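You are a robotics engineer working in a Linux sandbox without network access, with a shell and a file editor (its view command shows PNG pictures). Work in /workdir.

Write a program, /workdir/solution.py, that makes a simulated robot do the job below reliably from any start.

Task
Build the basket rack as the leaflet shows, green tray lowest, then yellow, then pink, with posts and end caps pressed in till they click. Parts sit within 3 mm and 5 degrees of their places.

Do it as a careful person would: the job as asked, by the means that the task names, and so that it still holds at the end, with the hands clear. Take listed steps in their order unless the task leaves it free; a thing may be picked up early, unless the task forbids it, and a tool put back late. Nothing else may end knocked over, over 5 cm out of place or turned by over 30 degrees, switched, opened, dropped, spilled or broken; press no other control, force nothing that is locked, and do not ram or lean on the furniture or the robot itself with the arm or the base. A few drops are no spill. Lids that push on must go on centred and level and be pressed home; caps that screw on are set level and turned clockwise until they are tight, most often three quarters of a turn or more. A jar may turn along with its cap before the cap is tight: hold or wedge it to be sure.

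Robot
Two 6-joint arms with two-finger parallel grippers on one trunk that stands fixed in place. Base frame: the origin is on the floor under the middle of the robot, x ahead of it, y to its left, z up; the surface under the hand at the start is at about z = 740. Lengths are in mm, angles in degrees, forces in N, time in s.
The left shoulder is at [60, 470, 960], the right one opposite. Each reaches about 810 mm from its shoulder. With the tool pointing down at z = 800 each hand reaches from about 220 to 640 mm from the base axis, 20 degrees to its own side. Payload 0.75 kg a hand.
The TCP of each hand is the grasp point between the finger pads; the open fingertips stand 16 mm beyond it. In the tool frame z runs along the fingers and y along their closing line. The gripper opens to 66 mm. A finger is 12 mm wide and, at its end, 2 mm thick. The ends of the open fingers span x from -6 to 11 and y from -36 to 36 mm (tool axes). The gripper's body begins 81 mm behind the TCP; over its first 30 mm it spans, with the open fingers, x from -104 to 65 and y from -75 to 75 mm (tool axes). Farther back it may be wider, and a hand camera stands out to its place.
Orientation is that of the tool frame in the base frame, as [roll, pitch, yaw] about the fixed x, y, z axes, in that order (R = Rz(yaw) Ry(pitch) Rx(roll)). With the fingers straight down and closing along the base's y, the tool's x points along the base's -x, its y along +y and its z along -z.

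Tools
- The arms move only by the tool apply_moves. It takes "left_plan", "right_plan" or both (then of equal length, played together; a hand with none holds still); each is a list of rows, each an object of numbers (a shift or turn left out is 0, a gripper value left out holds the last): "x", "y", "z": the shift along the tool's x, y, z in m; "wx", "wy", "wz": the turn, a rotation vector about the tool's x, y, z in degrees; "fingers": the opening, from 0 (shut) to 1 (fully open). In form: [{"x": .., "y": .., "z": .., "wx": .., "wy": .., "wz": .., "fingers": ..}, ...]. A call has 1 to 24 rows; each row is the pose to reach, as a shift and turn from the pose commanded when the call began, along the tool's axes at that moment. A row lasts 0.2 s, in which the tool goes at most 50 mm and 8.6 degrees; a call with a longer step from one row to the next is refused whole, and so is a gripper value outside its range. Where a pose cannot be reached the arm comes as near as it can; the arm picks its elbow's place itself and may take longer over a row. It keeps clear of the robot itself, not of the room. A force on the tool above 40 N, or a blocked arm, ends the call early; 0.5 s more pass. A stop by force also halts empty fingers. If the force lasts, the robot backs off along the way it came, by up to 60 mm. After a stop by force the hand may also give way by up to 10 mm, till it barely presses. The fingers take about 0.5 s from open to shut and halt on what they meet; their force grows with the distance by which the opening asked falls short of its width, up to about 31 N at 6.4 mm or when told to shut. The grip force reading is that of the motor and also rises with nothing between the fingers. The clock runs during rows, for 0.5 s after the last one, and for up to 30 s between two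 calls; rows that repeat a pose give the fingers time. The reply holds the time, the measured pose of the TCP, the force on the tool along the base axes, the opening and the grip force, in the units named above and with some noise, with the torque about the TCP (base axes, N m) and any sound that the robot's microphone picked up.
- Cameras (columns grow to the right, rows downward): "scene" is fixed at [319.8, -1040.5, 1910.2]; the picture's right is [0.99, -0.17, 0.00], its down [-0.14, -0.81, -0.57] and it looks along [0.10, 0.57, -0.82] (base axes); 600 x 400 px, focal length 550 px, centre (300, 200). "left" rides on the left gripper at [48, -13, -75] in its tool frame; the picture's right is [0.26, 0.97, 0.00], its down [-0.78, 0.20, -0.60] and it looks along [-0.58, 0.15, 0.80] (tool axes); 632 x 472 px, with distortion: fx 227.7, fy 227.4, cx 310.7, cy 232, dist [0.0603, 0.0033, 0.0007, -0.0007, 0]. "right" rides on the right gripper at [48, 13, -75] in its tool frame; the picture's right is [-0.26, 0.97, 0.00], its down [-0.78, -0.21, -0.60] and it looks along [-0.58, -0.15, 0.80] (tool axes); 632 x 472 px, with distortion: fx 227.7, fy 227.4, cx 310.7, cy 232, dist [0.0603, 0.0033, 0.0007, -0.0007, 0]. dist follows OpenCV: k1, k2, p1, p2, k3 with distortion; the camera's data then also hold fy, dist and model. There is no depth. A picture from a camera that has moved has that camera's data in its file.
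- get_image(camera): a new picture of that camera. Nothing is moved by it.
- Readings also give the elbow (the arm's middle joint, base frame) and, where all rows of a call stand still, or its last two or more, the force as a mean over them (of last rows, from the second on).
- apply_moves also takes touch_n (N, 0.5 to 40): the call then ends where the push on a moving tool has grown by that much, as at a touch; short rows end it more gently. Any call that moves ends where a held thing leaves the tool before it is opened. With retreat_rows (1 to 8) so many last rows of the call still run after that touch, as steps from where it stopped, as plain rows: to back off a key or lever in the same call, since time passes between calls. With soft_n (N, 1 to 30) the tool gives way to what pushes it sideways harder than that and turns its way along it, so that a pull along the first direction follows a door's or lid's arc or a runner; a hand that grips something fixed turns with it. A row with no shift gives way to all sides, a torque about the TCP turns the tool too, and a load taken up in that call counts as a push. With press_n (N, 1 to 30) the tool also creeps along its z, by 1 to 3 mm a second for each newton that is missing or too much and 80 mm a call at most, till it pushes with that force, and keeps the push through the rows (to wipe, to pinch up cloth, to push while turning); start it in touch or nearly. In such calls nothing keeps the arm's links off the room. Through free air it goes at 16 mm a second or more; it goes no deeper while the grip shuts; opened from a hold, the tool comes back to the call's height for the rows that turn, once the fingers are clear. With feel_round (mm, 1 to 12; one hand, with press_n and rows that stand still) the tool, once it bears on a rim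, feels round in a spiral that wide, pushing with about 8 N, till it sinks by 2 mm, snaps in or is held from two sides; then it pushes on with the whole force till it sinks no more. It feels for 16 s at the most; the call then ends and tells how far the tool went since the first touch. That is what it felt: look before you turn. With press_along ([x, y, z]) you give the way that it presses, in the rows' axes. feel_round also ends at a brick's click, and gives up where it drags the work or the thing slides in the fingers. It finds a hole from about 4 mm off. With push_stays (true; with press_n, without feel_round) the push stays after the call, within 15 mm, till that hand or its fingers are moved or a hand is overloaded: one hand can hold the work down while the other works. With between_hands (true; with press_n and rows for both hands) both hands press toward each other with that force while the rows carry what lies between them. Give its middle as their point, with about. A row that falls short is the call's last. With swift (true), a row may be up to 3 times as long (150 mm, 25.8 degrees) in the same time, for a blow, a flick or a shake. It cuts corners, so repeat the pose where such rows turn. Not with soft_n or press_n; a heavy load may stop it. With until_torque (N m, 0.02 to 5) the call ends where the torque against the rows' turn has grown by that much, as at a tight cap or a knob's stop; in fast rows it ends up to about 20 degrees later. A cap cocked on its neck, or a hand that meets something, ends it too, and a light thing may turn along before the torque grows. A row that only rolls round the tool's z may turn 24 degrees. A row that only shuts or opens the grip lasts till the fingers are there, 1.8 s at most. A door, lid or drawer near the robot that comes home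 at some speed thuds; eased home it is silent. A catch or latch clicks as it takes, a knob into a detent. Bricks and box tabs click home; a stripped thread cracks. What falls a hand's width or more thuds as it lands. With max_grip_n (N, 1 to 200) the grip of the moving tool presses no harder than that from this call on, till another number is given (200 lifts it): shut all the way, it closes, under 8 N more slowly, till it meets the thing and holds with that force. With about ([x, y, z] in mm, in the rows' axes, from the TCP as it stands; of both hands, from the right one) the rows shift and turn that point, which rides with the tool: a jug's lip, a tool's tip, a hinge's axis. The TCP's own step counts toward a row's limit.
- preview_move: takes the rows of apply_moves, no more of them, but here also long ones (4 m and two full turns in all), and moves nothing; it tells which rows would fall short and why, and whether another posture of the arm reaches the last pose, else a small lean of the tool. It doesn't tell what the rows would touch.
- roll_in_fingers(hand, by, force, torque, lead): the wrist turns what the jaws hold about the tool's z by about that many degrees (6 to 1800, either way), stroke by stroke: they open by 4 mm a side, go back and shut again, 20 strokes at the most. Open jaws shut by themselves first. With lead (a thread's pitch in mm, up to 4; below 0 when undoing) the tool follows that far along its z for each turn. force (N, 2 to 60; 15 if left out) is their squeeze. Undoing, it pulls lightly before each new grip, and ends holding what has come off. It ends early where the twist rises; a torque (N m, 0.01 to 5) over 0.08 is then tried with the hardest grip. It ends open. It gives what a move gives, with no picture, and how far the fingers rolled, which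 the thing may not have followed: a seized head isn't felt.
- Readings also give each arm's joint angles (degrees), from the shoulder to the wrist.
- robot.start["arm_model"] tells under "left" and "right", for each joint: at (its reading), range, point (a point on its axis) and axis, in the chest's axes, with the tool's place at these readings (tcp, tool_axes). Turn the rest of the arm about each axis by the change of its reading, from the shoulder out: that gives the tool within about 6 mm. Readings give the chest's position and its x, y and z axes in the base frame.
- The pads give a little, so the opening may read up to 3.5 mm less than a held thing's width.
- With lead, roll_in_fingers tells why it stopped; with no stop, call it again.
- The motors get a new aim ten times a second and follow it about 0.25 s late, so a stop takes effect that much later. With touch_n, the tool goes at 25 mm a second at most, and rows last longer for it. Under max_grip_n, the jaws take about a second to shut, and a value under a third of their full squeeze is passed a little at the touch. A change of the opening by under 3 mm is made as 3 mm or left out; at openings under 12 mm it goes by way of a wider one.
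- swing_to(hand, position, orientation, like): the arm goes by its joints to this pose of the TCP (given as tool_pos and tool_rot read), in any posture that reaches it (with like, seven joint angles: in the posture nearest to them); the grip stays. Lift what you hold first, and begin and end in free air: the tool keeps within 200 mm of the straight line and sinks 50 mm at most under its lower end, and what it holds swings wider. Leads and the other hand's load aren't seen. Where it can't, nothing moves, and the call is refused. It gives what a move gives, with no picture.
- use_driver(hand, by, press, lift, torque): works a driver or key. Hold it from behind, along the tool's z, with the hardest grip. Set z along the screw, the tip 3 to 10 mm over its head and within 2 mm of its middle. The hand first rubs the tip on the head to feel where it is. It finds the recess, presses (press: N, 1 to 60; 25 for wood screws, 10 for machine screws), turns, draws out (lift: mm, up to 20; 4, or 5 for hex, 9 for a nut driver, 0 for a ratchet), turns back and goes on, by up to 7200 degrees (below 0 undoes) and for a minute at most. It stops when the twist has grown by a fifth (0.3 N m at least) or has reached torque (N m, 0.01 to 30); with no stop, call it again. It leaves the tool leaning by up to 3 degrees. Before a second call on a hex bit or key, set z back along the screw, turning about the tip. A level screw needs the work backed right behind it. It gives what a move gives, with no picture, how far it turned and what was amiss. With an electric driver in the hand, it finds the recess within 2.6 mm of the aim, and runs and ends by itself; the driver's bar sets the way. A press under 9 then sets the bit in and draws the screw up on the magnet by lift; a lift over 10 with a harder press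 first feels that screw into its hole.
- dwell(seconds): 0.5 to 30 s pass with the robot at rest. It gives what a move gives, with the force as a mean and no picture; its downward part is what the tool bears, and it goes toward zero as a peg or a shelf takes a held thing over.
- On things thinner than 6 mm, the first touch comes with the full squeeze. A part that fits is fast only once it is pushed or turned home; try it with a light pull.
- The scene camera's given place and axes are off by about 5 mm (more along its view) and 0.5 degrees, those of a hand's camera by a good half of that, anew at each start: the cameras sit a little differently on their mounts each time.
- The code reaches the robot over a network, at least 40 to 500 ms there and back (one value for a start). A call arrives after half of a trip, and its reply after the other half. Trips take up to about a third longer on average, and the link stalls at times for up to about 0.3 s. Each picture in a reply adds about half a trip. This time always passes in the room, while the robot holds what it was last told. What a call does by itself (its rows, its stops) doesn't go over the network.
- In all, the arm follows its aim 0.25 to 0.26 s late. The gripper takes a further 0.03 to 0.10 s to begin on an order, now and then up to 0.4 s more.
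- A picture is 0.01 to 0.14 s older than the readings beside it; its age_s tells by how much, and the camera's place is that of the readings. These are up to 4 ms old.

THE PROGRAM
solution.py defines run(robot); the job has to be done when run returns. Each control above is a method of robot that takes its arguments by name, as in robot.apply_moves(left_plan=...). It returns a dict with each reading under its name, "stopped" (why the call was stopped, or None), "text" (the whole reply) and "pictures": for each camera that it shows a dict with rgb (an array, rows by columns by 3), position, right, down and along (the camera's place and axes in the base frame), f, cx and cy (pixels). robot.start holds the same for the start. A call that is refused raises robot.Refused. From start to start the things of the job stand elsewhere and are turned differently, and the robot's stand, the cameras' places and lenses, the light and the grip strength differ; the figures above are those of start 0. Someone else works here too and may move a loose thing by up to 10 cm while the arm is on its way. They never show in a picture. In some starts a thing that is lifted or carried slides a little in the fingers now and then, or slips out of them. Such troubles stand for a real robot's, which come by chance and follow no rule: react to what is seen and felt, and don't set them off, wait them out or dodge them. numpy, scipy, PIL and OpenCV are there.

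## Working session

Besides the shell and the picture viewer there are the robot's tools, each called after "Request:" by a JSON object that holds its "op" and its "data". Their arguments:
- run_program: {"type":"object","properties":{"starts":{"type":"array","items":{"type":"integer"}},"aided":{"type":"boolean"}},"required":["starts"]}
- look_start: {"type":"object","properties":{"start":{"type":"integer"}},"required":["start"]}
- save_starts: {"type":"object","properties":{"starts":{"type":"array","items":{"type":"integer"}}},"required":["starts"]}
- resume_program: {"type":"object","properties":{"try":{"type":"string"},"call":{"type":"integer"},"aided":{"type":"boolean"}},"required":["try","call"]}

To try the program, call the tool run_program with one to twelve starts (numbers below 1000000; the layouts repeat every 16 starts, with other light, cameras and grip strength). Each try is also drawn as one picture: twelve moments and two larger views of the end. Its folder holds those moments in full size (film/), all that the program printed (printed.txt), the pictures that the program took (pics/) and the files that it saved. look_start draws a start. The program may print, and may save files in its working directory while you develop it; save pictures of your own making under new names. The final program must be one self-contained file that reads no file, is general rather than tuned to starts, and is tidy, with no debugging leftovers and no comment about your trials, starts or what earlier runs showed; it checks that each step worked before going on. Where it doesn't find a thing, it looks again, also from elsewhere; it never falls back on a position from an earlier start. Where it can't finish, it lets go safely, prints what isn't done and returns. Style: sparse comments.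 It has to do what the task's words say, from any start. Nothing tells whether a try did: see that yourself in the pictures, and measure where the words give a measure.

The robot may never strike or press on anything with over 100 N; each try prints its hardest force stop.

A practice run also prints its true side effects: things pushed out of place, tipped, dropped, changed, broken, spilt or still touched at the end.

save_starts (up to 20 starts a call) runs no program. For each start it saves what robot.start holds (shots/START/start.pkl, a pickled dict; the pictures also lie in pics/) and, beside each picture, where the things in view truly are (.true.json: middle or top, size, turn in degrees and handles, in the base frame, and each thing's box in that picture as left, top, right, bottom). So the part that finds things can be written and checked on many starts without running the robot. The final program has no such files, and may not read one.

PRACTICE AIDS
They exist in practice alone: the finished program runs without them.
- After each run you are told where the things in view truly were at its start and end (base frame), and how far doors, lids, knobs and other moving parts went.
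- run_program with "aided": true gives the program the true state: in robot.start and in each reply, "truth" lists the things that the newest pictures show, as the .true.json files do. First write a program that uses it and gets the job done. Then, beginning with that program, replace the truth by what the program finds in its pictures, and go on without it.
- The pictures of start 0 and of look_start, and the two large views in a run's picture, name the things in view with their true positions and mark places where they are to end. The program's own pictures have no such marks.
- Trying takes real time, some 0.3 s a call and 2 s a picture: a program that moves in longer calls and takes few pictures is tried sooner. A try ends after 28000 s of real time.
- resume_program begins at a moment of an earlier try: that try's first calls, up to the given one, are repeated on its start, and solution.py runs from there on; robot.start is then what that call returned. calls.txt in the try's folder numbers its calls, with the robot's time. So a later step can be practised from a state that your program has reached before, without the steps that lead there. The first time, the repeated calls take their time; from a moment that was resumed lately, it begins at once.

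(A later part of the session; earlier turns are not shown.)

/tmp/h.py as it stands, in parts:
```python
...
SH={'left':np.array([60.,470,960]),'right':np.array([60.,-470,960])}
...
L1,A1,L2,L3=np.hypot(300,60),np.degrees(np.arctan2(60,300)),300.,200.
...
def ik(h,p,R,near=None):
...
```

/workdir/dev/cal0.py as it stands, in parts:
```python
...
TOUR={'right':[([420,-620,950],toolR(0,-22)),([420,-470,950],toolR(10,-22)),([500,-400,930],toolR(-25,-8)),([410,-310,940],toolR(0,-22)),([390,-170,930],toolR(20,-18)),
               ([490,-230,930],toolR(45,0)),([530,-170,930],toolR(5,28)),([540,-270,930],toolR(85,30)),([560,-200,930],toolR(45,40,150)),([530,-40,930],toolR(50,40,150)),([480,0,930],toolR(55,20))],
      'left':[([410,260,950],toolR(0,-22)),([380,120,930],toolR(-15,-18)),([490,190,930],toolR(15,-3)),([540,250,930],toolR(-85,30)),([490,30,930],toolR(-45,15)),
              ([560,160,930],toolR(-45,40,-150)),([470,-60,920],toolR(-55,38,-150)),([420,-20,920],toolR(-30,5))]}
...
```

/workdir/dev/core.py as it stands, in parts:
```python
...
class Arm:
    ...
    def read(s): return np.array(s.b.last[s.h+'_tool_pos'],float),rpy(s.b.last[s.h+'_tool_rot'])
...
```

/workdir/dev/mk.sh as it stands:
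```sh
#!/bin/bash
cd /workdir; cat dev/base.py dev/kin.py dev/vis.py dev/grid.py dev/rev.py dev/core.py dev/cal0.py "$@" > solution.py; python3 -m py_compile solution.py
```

```bash
cd /workdir; cat dev/core.py dev/cal0.py dev/e11.py dev/all.py
```

```text
MOUNT={'right':(np.array([48.,13,-74]),rv([-25.68,-33.37,100.8])),'left':(np.array([48.2,-12.8,-74.6]),rv([-31.16,-23.98,72.47]))}
PRIOR=np.array([1.5,.7,.7,3,3,2, 2.5,2.5,2.5, .3,.3,.3, 6,6,3, .3,.3, 1.5,1, .1,.1])
STIFF=np.array([210,210,220,60,70,40.]); UP=np.array([0,0,1.]); TABLE=740.; REACH=596
class Fault(Exception): pass
def grav(q):
    s,c=np.sin(np.radians([q[1]+A1,q[1]+q[2],q[3],q[4]])),np.cos(np.radians([q[1]+A1,q[1]+q[2],q[3],q[4]]))
    t=.63*(s[1]*c[3]+c[1]*c[2]*s[3]); e=3.76*s[1]+t
    return np.array([0,6.47*s[0]+e,e,-.63*s[1]*s[2]*s[3],.63*(s[1]*c[2]*c[3]+c[1]*s[3]),0])
def fkx(h,q,x):
    g=grav(q); q=q+x[:6]; q[1:3]+=x[19:21]*(g[1:3]-[8,3.5])
    A=rv([x[15],x[16],0])@Rz(q[0]); e=SH[h]+x[12:15]+A@Ry(q[1]+A1)[:,2]*(L1+x[17]); B=A@Ry(q[1]+q[2]); w=e+B[:,2]*(L2+x[18])
    R=B@Rz(q[3])@Ry(q[4])@Rz(q[5]); return w+R[:,2]*L3,R
def within(q,m=3): return bool((q>LO+m).all() and (q<HI-m).all())
class Arm:
    def __init__(s,bot,h):
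        s.b=bot; s.h=h; s.x=np.zeros(len(PRIOR)); s.qc=s.q-s.sag(s.q)[0]
    @property
    def q(s): return joints(s.b.last,s.h)
    @property
    def force(s): return np.array(s.b.last[s.h+'_force'])
    @property
    def width(s): return s.b.last[s.h+'_gripper_width']
    def read(s): return np.array(s.b.last[s.h+'_tool_pos'],float),rpy(s.b.last[s.h+'_tool_rot'])
    def correct(s,p,R,q,x=None):
        p0,R0=fk(s.h,q); p1,R1=fkx(s.h,q,s.x if x is None else x); return p+p1-p0,R1@R0.T@R
    def pose(s): return s.correct(*s.read(),s.q)
    def eye(s,x=None):
        x=s.x if x is None else x; CP,CR=MOUNT[s.h]; return CP+x[6:9],rv(x[9:12])@CR
    def place(s,v,x=None):
        CP,CR=MOUNT[s.h]; Rt=v.R0@CR.T; p,R=s.correct(v.p0-Rt@CP,Rt,v.q,x); pc,Rc=s.eye(x)
        v.tool=p,R; v.p,v.R=p+R@pc,R@Rc
    def look(s):
        v=View(s.b.call('get_image',camera=s.h)['pictures'][s.h]); v.p0,v.R0,v.q,v.hand,v.width=v.p,v.R,s.q,s.h,s.width
        s.place(v); s.b.views.append(v); return v
    def sag(s,q):
        g=grav(q); return g*[0,.16,.135,.8,.6,0],np.array([.24,.087*abs(g[1])+.02,.4,.17,.12,.24])
    def rough(s,p,R,near=None):
        """Joint readings for a true pose, to about 2 mm; both wrist postures unless one is asked for."""
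        p=p-s.x[12:15]
        if np.linalg.norm(p-R[:,2]*L3-SH[s.h])>REACH: return []
        q=ik(s.h,p,R); Q=[t-s.x[:6] for t in (q,np.r_[q[:3],(q[3]+360)%360-180,-q[4],(q[5]+360)%360-180])]
        if near is not None: Q=[min(Q,key=lambda t:np.abs(t-near).sum())]
        return [t for t in Q if within(t)]
    def exact(s,p,R,q,n=4):
        for _ in range(n):
            p1,R1=fkx(s.h,q,s.x); e=np.r_[np.degrees((p-p1)/1000),.2*to_rv(R@R1.T)]; A=jac(s.h,q)*np.array([1,1,1,.2,.2,.2])[:,None]
            q=q+np.linalg.solve(A.T@A+1e-5*np.eye(6),A.T@e)
        return q
    def send(s,qs,fingers=None,**kw):
        h=s.h; fine=[]; q0=s.qc
        for q in qs:
            (p0,R0),(p1,R1)=fk(h,q0),fk(h,q); n=int(max(np.linalg.norm(p1-p0)/40,np.linalg.norm(to_rv(R0.T@R1))/7))+1
            fine+=[q0+(q-q0)*(i+1)/n for i in range(n)]; q0=q
        if not all(within(q,0) for q in fine): raise Fault('a joint would pass its end')
        for k in range(0,len(fine),24):
            p0,R0=fk(h,s.qc); rows=[]
            for q in fine[k:k+24]:
                p,R=fk(h,q); row=dict(zip(('x','y','z','wx','wy','wz'),map(float,np.r_[R0.T@(p-p0)/1000,to_rv(R0.T@R)])))
                if fingers is not None: row['fingers']=float(fingers)
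                rows.append(row)
            r=s.b.call('apply_moves',**{h+'_plan':rows},**kw); s.qc=q
            if r['stopped'] or 'out of reach' in r['text']:
                s.resync(); raise Fault(r['stopped'] or 'out of reach')
        return r
    def resync(s):
        s.qc=s.q
        try: s.swing(s.q)
        except s.b.r.Refused: pass
    def swing(s,q):
        qc=q-s.sag(q)[0]; p,R=fk(s.h,qc)
        r=s.b.call('swing_to',hand=s.h,position=p.tolist(),orientation=to_rpy(R).tolist(),like=like(s.h,qc)); s.qc=qc
        if r['stopped']: s.qc=s.q; raise Fault(r['stopped'])
    def line(s,p,R=None,step=15,hold=1,fingers=None,**kw):
        p0,R0=s.pose(); R=R0 if R is None else R; p=np.asarray(p,float); w=to_rv(R0.T@R)
        n=int(max(1,np.ceil(np.linalg.norm(p-p0)/step),np.ceil(np.linalg.norm(w)/min(5,step/3))))
        q=s.q; f0=fkx(s.h,q,s.x); dp=f0[0]-p0; dR=f0[1]@R0.T; lag=q-s.qc; qs=[]
        for i in range(1,n+1):
            ref=q; goal=p0+(p-p0)*i/n+dp; q=s.exact(goal,dR@R0@rv(w*i/n),q)
            if np.linalg.norm(fkx(s.h,q,s.x)[0]-goal)>1 or np.abs(q-ref).max()>40: raise Fault('the way is out of reach')
            c,wd=s.sag(q); d=q-ref; lag=lag+c-s.sag(ref)[0]
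            edge=np.where(d>0,np.minimum(lag,c-wd*.85),np.maximum(lag,c+wd*.85))
            lag=lag+np.clip(np.abs(d)/.12,0,1)*(edge-lag); qs.append(q-lag)
        return s.send(qs+[qs[-1]]*hold,fingers,**kw)
    def servo(s,p,R,tol=.8,n=5,step=15):
        for i in range(n):
            s.line(p,R,step); p1,R1=s.pose(); e=p1-p
            if np.linalg.norm(e)<tol and np.linalg.norm(to_rv(R1@R.T))<tol: break
        return e
    def grip(s,mm,n=3): return s.send([s.qc]*n,min(1,mm/66))
class Bot:
    def __init__(s,robot):
        s.r=robot; s.last=robot.start; s.log=[]; s.views=[]; s.snaps=0
        s.arm={h:Arm(s,h) for h in ('left','right')}
    def call(s,name,**kw):
        r=getattr(s.r,name)(**kw)
        if 'left_tool_pos' in r:
            s.last=r
            for l in r['text'].split('\n'):
                if not l.startswith(('left','right','chest','time_s','stops so')): print('  TEXT',r['time_s'],l[:150])
                if l.startswith('heard'): s.snaps+=l.count('snap')
        if 'truth' in r: s.truth=r['truth']
        s.log.append((name,kw,{k:v for k,v in r.items() if k!='pictures'})); return r
    def scene(s):
        v=View(s.call('get_image',camera='scene')['pictures']['scene']); v.hand=None; s.views.append(v); return v
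    def save(s):
        D=[{k:(cv2.imencode('.png',x)[1] if k=='rgb' else x) for k,x in v.__dict__.items() if k not in ('hue','tint')} for v in s.views]
        pickle.dump((s.log,D,{h:a.x for h,a in s.arm.items()}),open('log.pkl','wb'))
    def calibrate(s,obs,trays):
        """obs: (view, tray number, camera place and axes in that tray's frame)."""
        n=len(PRIOR); arms=list(s.arm.values()); x=np.r_[arms[0].x,arms[1].x,np.ravel(trays)]; w=np.ones(len(obs))
        def misfit(x):
            for v in {id(o[0]):o[0] for o in obs}.values():
                i=arms.index(s.arm[v.hand]); arms[i].place(v,x[i*n:i*n+n])
            E=[]
            for v,k,pc,Rc in obs:
                t=x[2*n+3*k:][:3]; T=Rz(t[2]); E.append(np.r_[v.p-T@pc-[t[0],t[1],TABLE],4*to_rv(v.R@(T@Rc).T)])
            return np.array(E)
        P=np.diag(np.r_[.3/PRIOR,.3/PRIOR,np.full(3*len(trays),1e-3)]); x0=np.r_[np.zeros(2*n),np.ravel(trays)]
        for scale in (40,10,3,1.2):
            E=misfit(x); J=np.stack([(misfit(x+.01*e)-E)/.01 for e in np.eye(len(x))],-1); dx=0*x
            for _ in range(6):
                w=1/(1+(np.linalg.norm(E+J@dx,axis=1)/scale)**2)
                A=np.vstack([(J*w[:,None,None]).reshape(-1,len(x)),P]); dx=-np.linalg.lstsq(A,np.r_[(E*w[:,None]).ravel(),P@(x-x0)],rcond=None)[0]
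            x=x+dx
        arms[0].x,arms[1].x=x[:n],x[n:2*n]
        return x[2*n:].reshape(-1,3),np.linalg.norm(misfit(x),axis=1)

COLS=('green','yellow','pink')
PARK={'left':([300,380,1050],toolR(0,0)),'right':([300,-600,1050],toolR(0,0))}
TOUR={'right':[([420,-620,950],toolR(0,-22)),([420,-470,950],toolR(10,-22)),([500,-400,930],toolR(-25,-8)),([410,-310,940],toolR(0,-22)),([390,-170,930],toolR(20,-18)),
               ([490,-230,930],toolR(45,0)),([530,-170,930],toolR(5,28)),([540,-270,930],toolR(85,30)),([560,-200,930],toolR(45,40,150)),([530,-40,930],toolR(50,40,150)),([480,0,930],toolR(55,20))],
      'left':[([410,260,950],toolR(0,-22)),([380,120,930],toolR(-15,-18)),([490,190,930],toolR(15,-3)),([540,250,930],toolR(-85,30)),([490,30,930],toolR(-45,15)),
              ([560,160,930],toolR(-45,40,-150)),([470,-60,920],toolR(-55,38,-150)),([420,-20,920],toolR(-30,5))]}
def tour(b,trays):
    obs=[]
    for h in ('right','left'):
        a=b.arm[h]
        for p,R in TOUR[h]:
            Q=a.rough(np.array(p,float),R)
            if not Q: print('no way',h,p); continue
            a.swing(Q[0]); v=a.look()
            for k,col in enumerate(COLS):
                t=trays[k]; g=find_grid(v,col,np.array([t[0],t[1],TABLE]),Rz(t[2]))
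                if g and g['n']>45 and g['margin']>4: obs.append((v,k,g['R'].T@(v.p-g['p']),g['R'].T@v.R))
        a.swing(ik(h,*PARK[h]))
    t0=time.time(); trays,E=b.calibrate(obs,trays); print('cal',time.time()-t0,trays.round(1).tolist(),' '.join(f'{o[0].hand[0]}{o[1]}:{e:.1f}' for o,e in zip(obs,E)))
    for v in b.views:
        if v.hand: b.arm[v.hand].place(v)
    return trays
def true_trays(robot):
    T=robot.start['truth']; T=T['things'] if isinstance(T,dict) else T
    T=sorted([t for t in T if t['name']=='basket tray'],key=lambda t:t['centre'][1])
    return np.array([[*T[i]['centre'][:2],T[i]['yaw']] for i in (1,2,0)])
def run(robot):
    np.set_printoptions(precision=1,suppress=True,linewidth=170)
    b=Bot(robot); a=b.arm['right']; l=b.arm['left']
    try:
        for h in ('left','right'): b.arm[h].swing(ik(h,*PARK[h]))
        b.scene(); trays=tour(b,true_trays(robot)); b.scene()
    finally: b.save()
for _f in ('base','kin','vis','grid','core'): exec(open(f'/workdir/dev/{_f}.py').read())
import sys; sys.path.insert(0,'/workdir/dev'); from mont import mont
np.set_printoptions(precision=2,suppress=True,linewidth=170)
def load(run):
    import glob
    log,vs,X=pickle.load(open(glob.glob(f'/workdir/runs/{run}*/log.pkl')[0],'rb'))[:3]
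    V=[]
    for d in vs:
        v=View.__new__(View); v.__dict__.update(d); v.rgb=cv2.imdecode(v.rgb,1); V.append(v)
    return log,V,X
exec(open('/workdir/dev/rev.py').read())
def overlay(v,data,k=4,pad=15,gain=1.5):
    u,n,d,w=data; lo=np.maximum(u.min(0)-pad,0).astype(int); hi=np.minimum(u.max(0)+pad,[v.w,v.h]).astype(int)
    im=cv2.resize(np.clip(v.rgb[lo[1]:hi[1],lo[0]:hi[0]]*gain,0,255).astype(np.uint8),None,fx=k,fy=k,interpolation=cv2.INTER_CUBIC)
    for a,b,c,e in zip(u,n,d,w):
        p=(a-lo+.5)*k-.5; cv2.circle(im,tuple(np.round(p).astype(int).tolist()),1,(0,0,255),-1)
        if e>0: p=(a+b*c-lo+.5)*k-.5; cv2.circle(im,tuple(np.round(p).astype(int).tolist()),1,(255,0,0) if abs(c)>.8 else (0,255,0),-1)
    return im
```

```bash
cd /workdir; cat dev/grid.py dev/rev.py
```

```text
from scipy.spatial import cKDTree
from scipy.optimize import least_squares
from scipy import ndimage as ndi
PITCH=np.array([13.9,13.23]); GRID_Z=9.0
CHAN={'green':np.array([-.5,1,0]),'yellow':np.array([.5,.5,-1]),'pink':np.array([1,-1,1.])}
def cell_kind(i,j):
    a,b=np.abs(i),np.abs(j+.5)
    k=np.where((a<=8)&(b<5)&~((a==0)&(b<1))&(a+b<12),2,0)
    return np.where((k==2)&(a+b>11),1,k)
def cell_xyz(ij): return np.column_stack([ij[:,0]*PITCH[0],(ij[:,1]+.5)*PITCH[1],np.full(len(ij),GRID_Z)])
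def grid_blobs(v,colour,p,R,k=2.0,half=(170,120)):
    U,V=np.meshgrid(np.arange(-half[0],half[0],1/k),np.arange(-half[1],half[1],1/k))
    c=(np.stack([U,V,0*U+GRID_Z],-1)@R.T+p-v.p)@v.R
    px=v.pix(c).astype(np.float32)
    ch=v.rgb.astype(np.float32)@CHAN[colour].astype(np.float32)
    a=cv2.remap(ch,px[...,0],px[...,1],cv2.INTER_CUBIC,borderValue=0); a[c[...,2]<10]=0
    a=cv2.GaussianBlur(a,(0,0),.5*k)
    n=int(11*k)|1
    top=cv2.morphologyEx(a,cv2.MORPH_CLOSE,np.ones((n,n),np.uint8))
    d=(top-a)/np.maximum(top,25)
    peak=cv2.dilate(d,np.ones((n,n),np.uint8))
    m=(d>.5*peak)&(peak>.2)&(top>25)
    cnt,lab,st,cen=cv2.connectedComponentsWithStats(m.astype(np.uint8),connectivity=4)
    w=np.clip(d/np.maximum(peak,.01)-.35,0,.4); lab2=cv2.dilate(lab.astype(np.float32),np.ones((3,3),np.uint8)).astype(int)
    W=np.bincount(lab2.ravel(),w.ravel(),cnt)+1e-9
    u=np.bincount(lab2.ravel(),(w*U).ravel(),cnt)/W; vv=np.bincount(lab2.ravel(),(w*V).ravel(),cnt)/W
    ar=st[:,4]/k/k; ok=(ar>14)&(ar<90)&(st[:,2]<12.5*k)&(st[:,3]<12.5*k)&(st[:,4]>.5*st[:,2]*st[:,3]); ok[0]=False
    uv=np.column_stack([u,vv])[ok]
    rays=(np.column_stack([uv,np.full(len(uv),GRID_Z)])@R.T+p-v.p)@v.R
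    return uv,rays/rays[:,2:],ar[ok],(a,top,d,m)
def lattice(uv):
    tree=cKDTree(uv); pr=tree.query_pairs(18,output_type='ndarray'); d=uv[pr[:,1]]-uv[pr[:,0]]
    d=d[np.hypot(*d.T)>10]
    if len(d)<12: return None
    ang=np.angle(np.exp(4j*np.arctan2(d[:,1],d[:,0])).sum())/4; L=np.median(np.hypot(*d.T))
    B=np.array([[np.cos(ang),np.sin(ang)],[-np.sin(ang),np.cos(ang)]])*L
    best={}; seen=set()
    for s in range(len(uv)):
        if s in seen: continue
        cells={(0,0):s}; used={s}; todo=[((0,0),B)]
        while todo:
            c,b=todo.pop(0)
            for ax,sg in ((0,1),(0,-1),(1,1),(1,-1)):
                nc=(c[0]+sg*(ax==0),c[1]+sg*(ax==1))
                if nc in cells: continue
                e,t=tree.query(uv[cells[c]]+sg*b[ax])
                if e<2.6 and t not in used:
                    nb=b.copy(); nb[ax]=.6*b[ax]+.4*sg*(uv[t]-uv[cells[c]]); cells[nc]=t; used.add(t); todo.append((nc,nb))
        seen|=used
        if len(cells)>len(best): best=cells
    if len(best)<12: return None
    return np.array(list(best.keys())),np.array(list(best.values()))
def fit_pose(v,X,rays,p,R,it=8):
    Rc,pc=v.R.T@R,v.R.T@(p-v.p)
    for n in range(it):
        Y=X@Rc.T; c=Y+pc; z=c[:,2:]; e=(rays[:,:2]-c[:,:2]/z)
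        Jp=np.zeros((len(X),2,3)); Jp[:,0,0]=Jp[:,1,1]=1/z[:,0]; Jp[:,:,2]=-c[:,:2]/z**2
        J=np.concatenate([Jp,np.cross(Y[:,None,:],Jp)],2)
        r=np.hypot(*e.T)*z[:,0]; w=z[:,0]/np.sqrt(1+(r/max(.3,2*np.median(r)))**4)
        Jw=(J*w[:,None,None]).reshape(-1,6); x=np.linalg.lstsq(Jw,(e*w[:,None]).ravel(),rcond=None)[0]
        pc=pc+x[:3]; Rc=Rot.from_rotvec(x[3:]).as_matrix()@Rc
    return v.R@pc+v.p,v.R@Rc,r
HULL=np.array([[[-141,-89,17],[141,89,27]],[[-128,-79,6],[128,79,27]],[[88,-89,-1],[141,89,45]],[[-141,-89,-1],[-88,89,45]]],float)
FLANGE=np.array([[u,s*84,26] for s in (-1,1) for u in range(-80,81,8)]+[[s*135,w,44] for s in (-1,1) for w in range(-64,65,8)],float)
def hue(rgb):
    c=np.log(np.asarray(rgb,np.float32)+12); return c-c.mean(-1,keepdims=True)
def outline_misses(v,ref,p,R,shifts):
    if not hasattr(v,'hue'): v.hue=hue(cv2.blur(v.rgb,(3,3)))
    ref=hue(ref); k=v.hue@ref/(ref@ref); own=(k>.55)&(np.linalg.norm(v.hue-k[...,None]*ref,axis=2)<.3*k*np.linalg.norm(ref))
    lit=v.rgb.max(2)>60
    px=np.argwhere((own&lit)[2::4,2::4])[:,::-1]*4+2
    if len(px)==0: return np.zeros(len(shifts))
    d=v.rays(px)@v.R.T@R; d[np.abs(d)<1e-9]=1e-9; out=[]
    for s in shifts:
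        o=R.T@(v.p-p)+s; t=(HULL[:,:,None]-o)/d
        hit=(t.max(1).min(2)>np.maximum(t.min(1).max(2),0)).any(0)
        area=np.clip((26-o[2])/d[:,2],0,400)**2*16/v.K[0,0]**2
        c=(FLANGE-o)@R.T@v.R; u=np.round(v.pix(c)).astype(int); u=u[(c[:,2]>15)&(u>=0).all(1)&(u<[v.w,v.h]).all(1)]
        out.append(area[~hit].sum()/60+.5*((k[u[:,1],u[:,0]]<.4)&lit[u[:,1],u[:,0]]).sum())
    return np.array(out)
def find_grid(v,colour,p,R,sure=40,pivot=(0,0,0)):
    c0=p+R@pivot
    uv,rays,ar,_=grid_blobs(v,colour,p,R)
    lat=lattice(uv) if len(uv)>=12 else None
    if lat is None: return None
    ij,idx=lat; ij=ij+np.round(np.mean(uv[idx]/PITCH-[0,.5]-ij,0)).astype(int)
    p,R,r=fit_pose(v,cell_xyz(ij),rays[idx],p,R)
    uv,rays,ar,(a,top,d,m)=grid_blobs(v,colour,p,R)
    ij=np.round(uv/PITCH-[0,.5]).astype(int); ok=np.hypot(*(uv-cell_xyz(ij)[:,:2]).T)<1.5
    ij,rays,ar=ij[ok],rays[ok],ar[ok]
    if len(ij)<12: return None
    I,J=[g.ravel() for g in np.meshgrid(np.arange(-11,12),np.arange(-8,8))]
    c=np.round((cell_xyz(np.column_stack([I,J]))[:,:2]+[170,120])*2).astype(int)
    solid=(d[c[:,1],c[:,0]]<.1)&(a[c[:,1],c[:,0]]>.55*np.median(top[m]))
    D=np.array([(i,j) for i in range(-5,6) for j in range(-5,6)]); S=np.column_stack([D*PITCH,0*D[:,0]])
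    cost=np.array([3.*(cell_kind(*(ij+e).T)==0).sum()+(cell_kind(I[solid]+e[0],J[solid]+e[1])==2).sum()*.5 for e in D])
    cost+=((p+(pivot-S)@R.T-c0)**2).sum(1)/sure**2
    few=np.argsort(cost)[:12]
    u=np.round(v.proj((cell_xyz(ij)+[*PITCH/2,0])@R.T+p)).astype(int).clip(0,[v.w-1,v.h-1])
    cost=cost[few]+outline_misses(v,np.median(v.rgb[u[:,1],u[:,0]],0),p,R,S[few])
    best=few[cost.argmin()]; ij=ij+D[best]; p=p-R@S[best]
    ok=(cell_kind(*ij.T)==2)
    if ok.sum()<12: return None
    p,R,r=fit_pose(v,cell_xyz(ij[ok]),rays[ok],p,R)
    return dict(p=p,R=R,n=int(ok.sum()),res=float(np.median(r)),margin=float(np.diff(np.sort(cost)[:2])[0]),ij=ij[ok],rays=rays[ok],r=r)

POST=([(7.25,0),(7.25,10.45),(85.1,10.45),(85.1,0)],[(0,0),(0,7),(1.7,8.2),(7.25,8.2),(7.25,0)])
CAP=([(7.25,0),(7.25,11),(15,11),(18,9.5),(20.2,6),(21,0)],POST[1])
def basis(a):
    e=unit(np.cross(a,[0,0,1.] if abs(a[2])<.9 else [1.,0,0])); return e,np.cross(a,e)
def contour(profile,o,a,eye,step=1.5):
    d=eye-o; zc=d@a; e1=d-zc*a; rho=max(np.linalg.norm(e1),1e-6); e1=e1/rho; e2=np.cross(a,e1)
    P=np.array(profile,float); D=np.diff(P,axis=0); nr,nz=D[:,0],-D[:,1]
    phi=np.arccos(np.clip((nr*P[:-1,1]+nz*(P[:-1,0]-zc))/(np.maximum(nr,1e-9)*rho),-1,1))
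    S=[]
    for k in range(len(D)):
        if 0<phi[k]<np.pi:
            n=int(np.ceil(np.hypot(*D[k])/step)); t=(np.arange(n)+.5)/n
            S+=[(*(P[k]+u*D[k]),phi[k],*D[k],0) for u in t]
        if k+1<len(D):
            w=phi[k+1]-phi[k]; n=int(np.ceil(abs(w)*P[k+1,1]/step*1.5))
            S+=[(*P[k+1],phi[k]+w*(i+.5)/n,0,0,1) for i in range(n)]
    S=np.array(S); S=np.vstack([S,S*[1,1,-1,1,1,1]]); c,s=np.cos(S[:,2:3]),np.sin(S[:,2:3]); r=c*e1+s*e2
    X=o+S[:,:1]*a+S[:,1:2]*r; T=S[:,3:4]*a+S[:,4:5]*r+S[:,5:6]*(c*e2-s*e1)
    m=np.cross(X-eye,T); m/=np.linalg.norm(m,axis=1)[:,None]
    return X,m*np.sign(((X-X.mean(0))*m).sum(1))[:,None]
def outline(shape,o,a,eye,step=1.5):
    C=[contour(p,o,a,eye,step) for p in shape]
    if len(C)==1: return C[0]
    keep=[((C[i][0]-eye)@C[1-i][1].T).max(1)>.25 for i in (0,1)]
    return np.vstack([c[0][k] for c,k in zip(C,keep)]),np.vstack([c[1][k] for c,k in zip(C,keep)])
TINT=np.array([[.58,.58,.58],[1.4,-1.4,0],[.8,.8,-1.6]],np.float32)
def strips(v,u,n,reach):
    if not hasattr(v,'tint'): v.tint=cv2.GaussianBlur(v.rgb.astype(np.float32),(0,0),.5)@TINT.T
    t=np.arange(-reach-1,reach+1.01,.5); side=n[:,::-1]*[1,-1]; S=0
    for k in (-1,0,1):
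        g=((u+k*side)[:,None]+t[:,None]*n[:,None]).astype(np.float32)
        S=S+cv2.remap(v.tint,g[...,0],g[...,1],cv2.INTER_CUBIC,borderMode=cv2.BORDER_REPLICATE)/3
    return t[1:-1],np.linalg.norm(S[:,2:]-S[:,:-2],axis=2),S
def edges(v,pc,Rc,X,m,reach):
    u=v.pix((X-pc)@Rc); n=v.pix((X+.1*m-pc)@Rc)-u; k=np.linalg.norm(n,axis=1)*10; n/=k[:,None]/10
    t,g,S=strips(v,u,n,reach); mid=g[:,1:-1]
    sc=np.where((mid>=g[:,:-2])&(mid>g[:,2:]),np.minimum(mid,40)**.7,0)*np.exp(-.5*(t[1:-1]/(.8*reach))**2)
    j=sc.argmax(1)+1; i=np.arange(len(j)); l,c,r=g[i,j-1],g[i,j],g[i,j+1]
    d=t[j]+.25*np.clip((l-r)/np.minimum(l-2*c+r,-1e-6),-1,1)
    ok=(sc.max(1)>0)&(u>3).all(1)&(u<[v.w-4,v.h-4]).all(1)&(((X-pc)@Rc[:,2])>15)
    return d,np.where(ok,np.clip((c-3)/12,0,1),0),k,u,n
def fit_round(shape,o,a,cams,sig=(3,3,3),tilt=5,pivot=0,reach=(8,5,3,2,2),keep=None,bias=.1,show=None):
    c0=o+pivot*a; a0=a; B=np.array(basis(a0)); x=np.zeros(6); W=np.zeros((6,6))
    W[:3,:3]=np.diag(1/np.array(sig,float)**2) if np.ndim(sig)==1 else np.linalg.inv(sig)
    W[3:5,3:5]=np.eye(2)/np.radians(tilt)**2 if np.ndim(tilt)==0 else B@np.linalg.inv(tilt)@B.T; W[5,5]=1/bias**2
    for R in reach:
        c=c0+x[:3]; a=Rot.from_rotvec(x[3:5]@B).apply(a0); J=[]; E=[]; G=[]
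        for v,pc,Rc in cams:
            X,m=outline(shape,c-pivot*a,a,pc)
            d,w,k,u,n=edges(v,pc,Rc,X,m,R)
            if keep is not None: s=keep(v,u,X); X,m,d,w,k,u,n=[t[s] for t in (X,m,d,w,k,u,n)]
            J.append(np.column_stack([np.column_stack([m,np.cross(X-c,m)@B.T])*k[:,None],np.ones(len(k))])); E.append(d-x[5]); G.append(w)
            if show is not None and R==reach[-1]: show[id(v)]=(u,n,d,w)
        J,E,G=np.vstack(J),np.concatenate(E),np.concatenate(G); dx=np.zeros(6)
        for s in np.geomspace(R/2,max(.35,R/8),5):
            r=E-J@dx; w=G/(1+(r/s)**2)**2; H=J.T@(J*w[:,None])+W
            dx=np.linalg.solve(H,J.T@(w*E)-W@x)
        x+=dx
    a=Rot.from_rotvec(x[3:5]@B).apply(a0); r=E-J@dx
    return dict(o=c0+x[:3]-pivot*a,a=a,bias=x[5],good=float(np.mean(G*(np.abs(r)<.8))),n=len(r),cov=np.linalg.inv(H),res=r)
```

```bash
cd /workdir; sed -i 's/(\[420,-20,920\],toolR(-30,5))/([420,0,920],toolR(-45,18))/' dev/cal0.py; python3 -c "
exec(open('dev/all.py').read()); exec(open('dev/cal0.py').read())
for h in TOUR:
  for p,R in TOUR[h]: print(h,p,round(np.linalg.norm(np.array(p)-R[:,2]*L3-SH[h])), ik(h,p,R))
"; dev/mk.sh dev/e11.py; cat dev/e7.py dev/e9.py; ls shots start0/pics
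```

```text
right [420, -620, 950] 492 [-19.03  22.57  82.62  -7.05  95.68 -18.43]
right [420, -470, 950] 468 [ 1.72 17.72 90.15 -3.1  93.91 -7.9 ]
right [500, -400, 930] 498 [ 7.14 24.64 80.75  4.29 81.42 31.24]
right [410, -310, 940] 483 [20.63 21.99 85.53  7.6  93.17 19.67]
right [390, -170, 930] 529 [39.61 32.09 69.85  5.98 95.05 19.24]
right [490, -230, 930] 521 [ 29.17  29.27  72.74   0.    78.   -15.83]
right [530, -170, 930] 498 [ 37.78  27.3   80.65 -19.49  49.64  42.53]
right [540, -270, 930] 503 [ 12.02  28.57  79.2   31.5   66.19 -84.43]
right [560, -200, 930] 463 [ 23.64  23.6   91.58  28.1   29.8  108.47]
right [530, -40, 930] 525 [ 40.56  35.39  71.4   10.85  34.08 133.72]
right [480, 0, 930] 584 [47.39 47.77 42.1   2.76 70.32 -8.08]
left [410, 260, 950] 505 [-26.3   25.27  78.27  -9.61  96.28 -25.68]
left [380, 120, 930] 551 [-43.95  37.5   60.41  -8.68  97.87 -28.94]
left [490, 190, 930] 547 [-32.21  35.44  62.2   -2.21  84.4  -46.96]
left [540, 250, 930] 507 [-14.33  29.46  77.7  -31.21  65.57  82.02]
left [490, 30, 930] 587 [-45.72  48.17  40.33   0.19  76.5   -0.74]
left [560, 160, 930] 480 [ -28.17   26.66   86.49  -21.92   29.9  -117.72]
left [470, -60, 920] 560 [ -51.66   44.24   56.41   -3.11   41.43 -145.04]
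left [420, 0, 920] 552 [-53.43  38.71  60.18   2.9   63.32  -9.32]
K=np.array([100,160,190,60,60,30.])
UP=np.array([0,0,1.])
def tool_of(a,v):
    pc,Rc=a.eye(); R=v.R@Rc.T; return v.p-R@pc,R
def insert(b,a,held,t,uv,R,err=(0,0),shape=POST,col='green'):
    tp,tR=np.array([t[0],t[1],740.]),Rz(t[2]); H=tp+tR@[*uv,44]
    def see(tag):
        nonlocal tp,tR,H
        v=a.look(); f=fit_round(shape,held[0],held[1],[(v,*a.eye())],pivot=60,sig=(1.5,1.5,1.5),tilt=2,bias=.15); held[:]=f['o'],f['a']
        g=find_grid(v,col,tp,tR)
        if g and np.linalg.norm(g['p']-tp)<8: tp,tR=g['p'],g['R']; H=tp+tR@[*uv,44]
        p,Rt=tool_of(a,v); e=p+Rt@held[0]-H
        print(tag,'tip-H',e,'tilt',np.degrees(Rt@held[1])[:2],'held',held[0],round(f['good'],2),round(f['bias'],2),'H',H,g and (g['n'],g['margin']),'F',a.force()); return e
    def aim(dz):
        ax=R@held[1]; Rn=rv(np.degrees(np.cross(ax,UP)))@R
        return H+[*err,dz]-Rn@held[0],Rn
    a.line(*aim(40),step=25); see('hi')
    a.line(*aim(8),step=8); see('8')
    a.servo(*aim(2.5),tol=.5); see('2.5')
    a.servo(*aim(2),tol=.5); see('2')
    p,Rn=aim(-3); a.line(p,Rn,step=2); e=see('-3')
    a.line(p-[0,0,4],Rn,step=2); e=see('-7')
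    return see,e
def press(b,a,see,top=28):
    q0=a.qc.copy(); J=jac(a.h,a.q); p0=a.pose()[0]
    for F in range(3,top,3):
        dq=np.degrees(J.T@[0,0,-F,0,0,0]/K)
        r=a.send([q0+dq]*2); d=a.pose()[0]-p0; print(F,d,a.force(),r['right_torque'],a.q-a.qc,a.width())
        if np.linalg.norm(d)>8: break
    see('pressed')
    a.send([q0+dq*.5,q0,q0]); see('eased')
def pick(b,a,P,R):
    a.swing(a.joints_for(P+[-40,0,80],R,ik('right',P,R))); v1=a.look()
    a.servo(P+[-25,0,25],R,tol=2); v2=a.look()
    f=fit_round(POST,np.array([P[0],P[1],744.]),UP,[(v,v.p,v.R) for v in (v1,v2)],pivot=60,sig=(3,3,.5),tilt=2,keep=lambda v,u,X:X[:,2]>770,reach=(12,8,5,3,2)); print('post',f['o'],f['a'],f['good'])
    P=f['o']+68*f['a']
    a.servo(P,R); a.grip(0); p,Rt=a.pose(); held=[Rt.T@(f['o']-p),Rt.T@f['a']]; print('held',held)
    a.line(P+[0,0,110],R); return held
def run(robot):
    np.set_printoptions(precision=1,suppress=True,linewidth=170)
    b=Bot(robot); a=b.arm['right']; l=b.arm['left']
    b.trays=[np.array([572,-160,-90.]),np.array([585,183,-81.]),np.array([572,-475,-90.])]
    l.swing(ik('left',[300,400,1020],toolR(0,10)))
    quickcal(b,'right',['green','yellow','pink'],b.trays,CAL)
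    b.calibrate(); print(a.x)
    try:
        t=b.trays[0]; off=np.r_[t[:2]-[572,-160],0]
        R=toolR(0,45)
        for y,uv,Ri in ((-283,(126.2,73.9),toolR(15,45)),(-338,(126.2,-73.9),R)):
            held=pick(b,a,np.array([412,y,812.])+off,R)
            see,e=insert(b,a,held,t,uv,Ri)
            if e[2]<-2.5: press(b,a,see)
            a.grip(1); a.line(a.pose()[0]+[-30,0,60]); a.look()
    finally: b.save()
def tool_of(a,v):
    pc,Rc=a.eye(); R=v.R@Rc.T; return v.p-R@pc,R
def rim_grip(side,tilt,lean,depth,along=0):
    # side: outward direction in the tray frame, degrees
    e=np.array([along,-87.5,23.5]) if side%180 else np.array([along,-139.5,41.5])
    c,s=np.cos(np.radians(tilt)),np.sin(np.radians(tilt)); n=np.array([0,-c,-s]); t=np.array([0,s,-c])
    reach=16*np.cos(np.radians(lean))+9*abs(np.sin(np.radians(lean)))
    T=Rz(side+90); return T@(e-6.3*n+(depth-reach)*t),T@rv([tilt,0,0])@toolR(180,lean),T@(e-5*n)
def run(robot):
    np.set_printoptions(precision=1,suppress=True,linewidth=170)
    b=Bot(robot); a=b.arm['right']; l=b.arm['left']
    b.trays=[np.array([572,-160,-90.]),np.array([585,183,-81.]),np.array([572,-475,-90.])]
    l.swing(ik('left',[300,400,1020],toolR(0,10)))
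    quickcal(b,'right',['green','yellow','pink'],b.trays,CAL)
    b.calibrate(); print(a.x)
    try:
        t=b.trays[2]; tp,tR=np.array([t[0],t[1],740.]),Rz(t[2])
        for side,tilt,lean,depth in ((-90,27,15,23),(-90,15,15,17),(0,25,20,30),(0,22,35,34)):
            pg,Rg,piv=rim_grip(side,tilt,lean,depth)
            R=tR@Rg; P=tp+tR@pg
            a.swing(a.joints_for(P-[0,0,-110],R,ik('right',P,R)))
            a.grip(.45); a.servo(P-35*R[:,2],R,tol=2); v=a.look(); g=find_grid(v,'pink',tp,tR,8); tp,tR=g['p'],g['R']
            R=tR@Rg; P=tp+tR@pg; a.servo(P,R,tol=1)
            hold=[Rg.T@-pg,Rg.T]
            def see(tag):
                v=a.look(); p,Rt=tool_of(a,v); best=None; ax=Rz(side+90)[:,0]
                for d in (0,8,16,24,32,40):
                    Re=Rt@hold[1]@rv(-d*ax); pe=p+Rt@hold[0]+Rt@hold[1]@piv-Re@piv; g=find_grid(v,'pink',pe,Re,4,piv)
                    if g and (best is None or g['n']>best['n']): best=g
                g=best
                if not g: print(tag,None); return
                hold[:]=Rt.T@(g['p']-p),Rt.T@g['R']
                print(tag,'tcp in tray',g['R'].T@(p-g['p']),'rot',to_rv(Rg@Rt.T@g['R']),'world',g['p'],to_rpy(g['R']),g['n'],round(g['margin']),a.width(),a.force()); return g
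            def want(dz): Rn=tR@hold[1].T; return tp+[0,0,dz]-Rn@hold[0],Rn
            print('side',side,'tilt',tilt); see('open'); a.grip(0); see('shut')
            p0,R0=a.pose(); a.line(p0+[0,0,150 if side else 120],R0,step=8); see('up')
            a.line(*want(90),step=10); see('level'); a.line(*want(90),step=10); see('level')
            p1,R1=a.pose(); a.line(p1+[0,30,40],R1,step=25); a.line(p1,R1,step=25); b.call('dwell',seconds=15); see('shaken')
            b.call('get_image',camera='scene')
            a.line(*want(12),step=8); see('low'); a.line(*want(0),step=4); see('down'); a.grip(.4); g=see('let go')
            p1,R1=a.pose(); a.line(p1-45*R1[:,2],R1,step=8); v=a.look(); g=find_grid(v,'pink',tp,tR,10); tp,tR=g['p'],g['R']; print('after',tp,to_rpy(tR))
            a.line(a.pose()[0]+[0,0,80])
    finally: b.save()
shots:
0
1
10
11
12
13
14
15
2
3
4
5
6
7
8
9

start0/pics:
000_left.json
000_left.png
000_right.json
000_right.png
000_scene.json
000_scene.png
```

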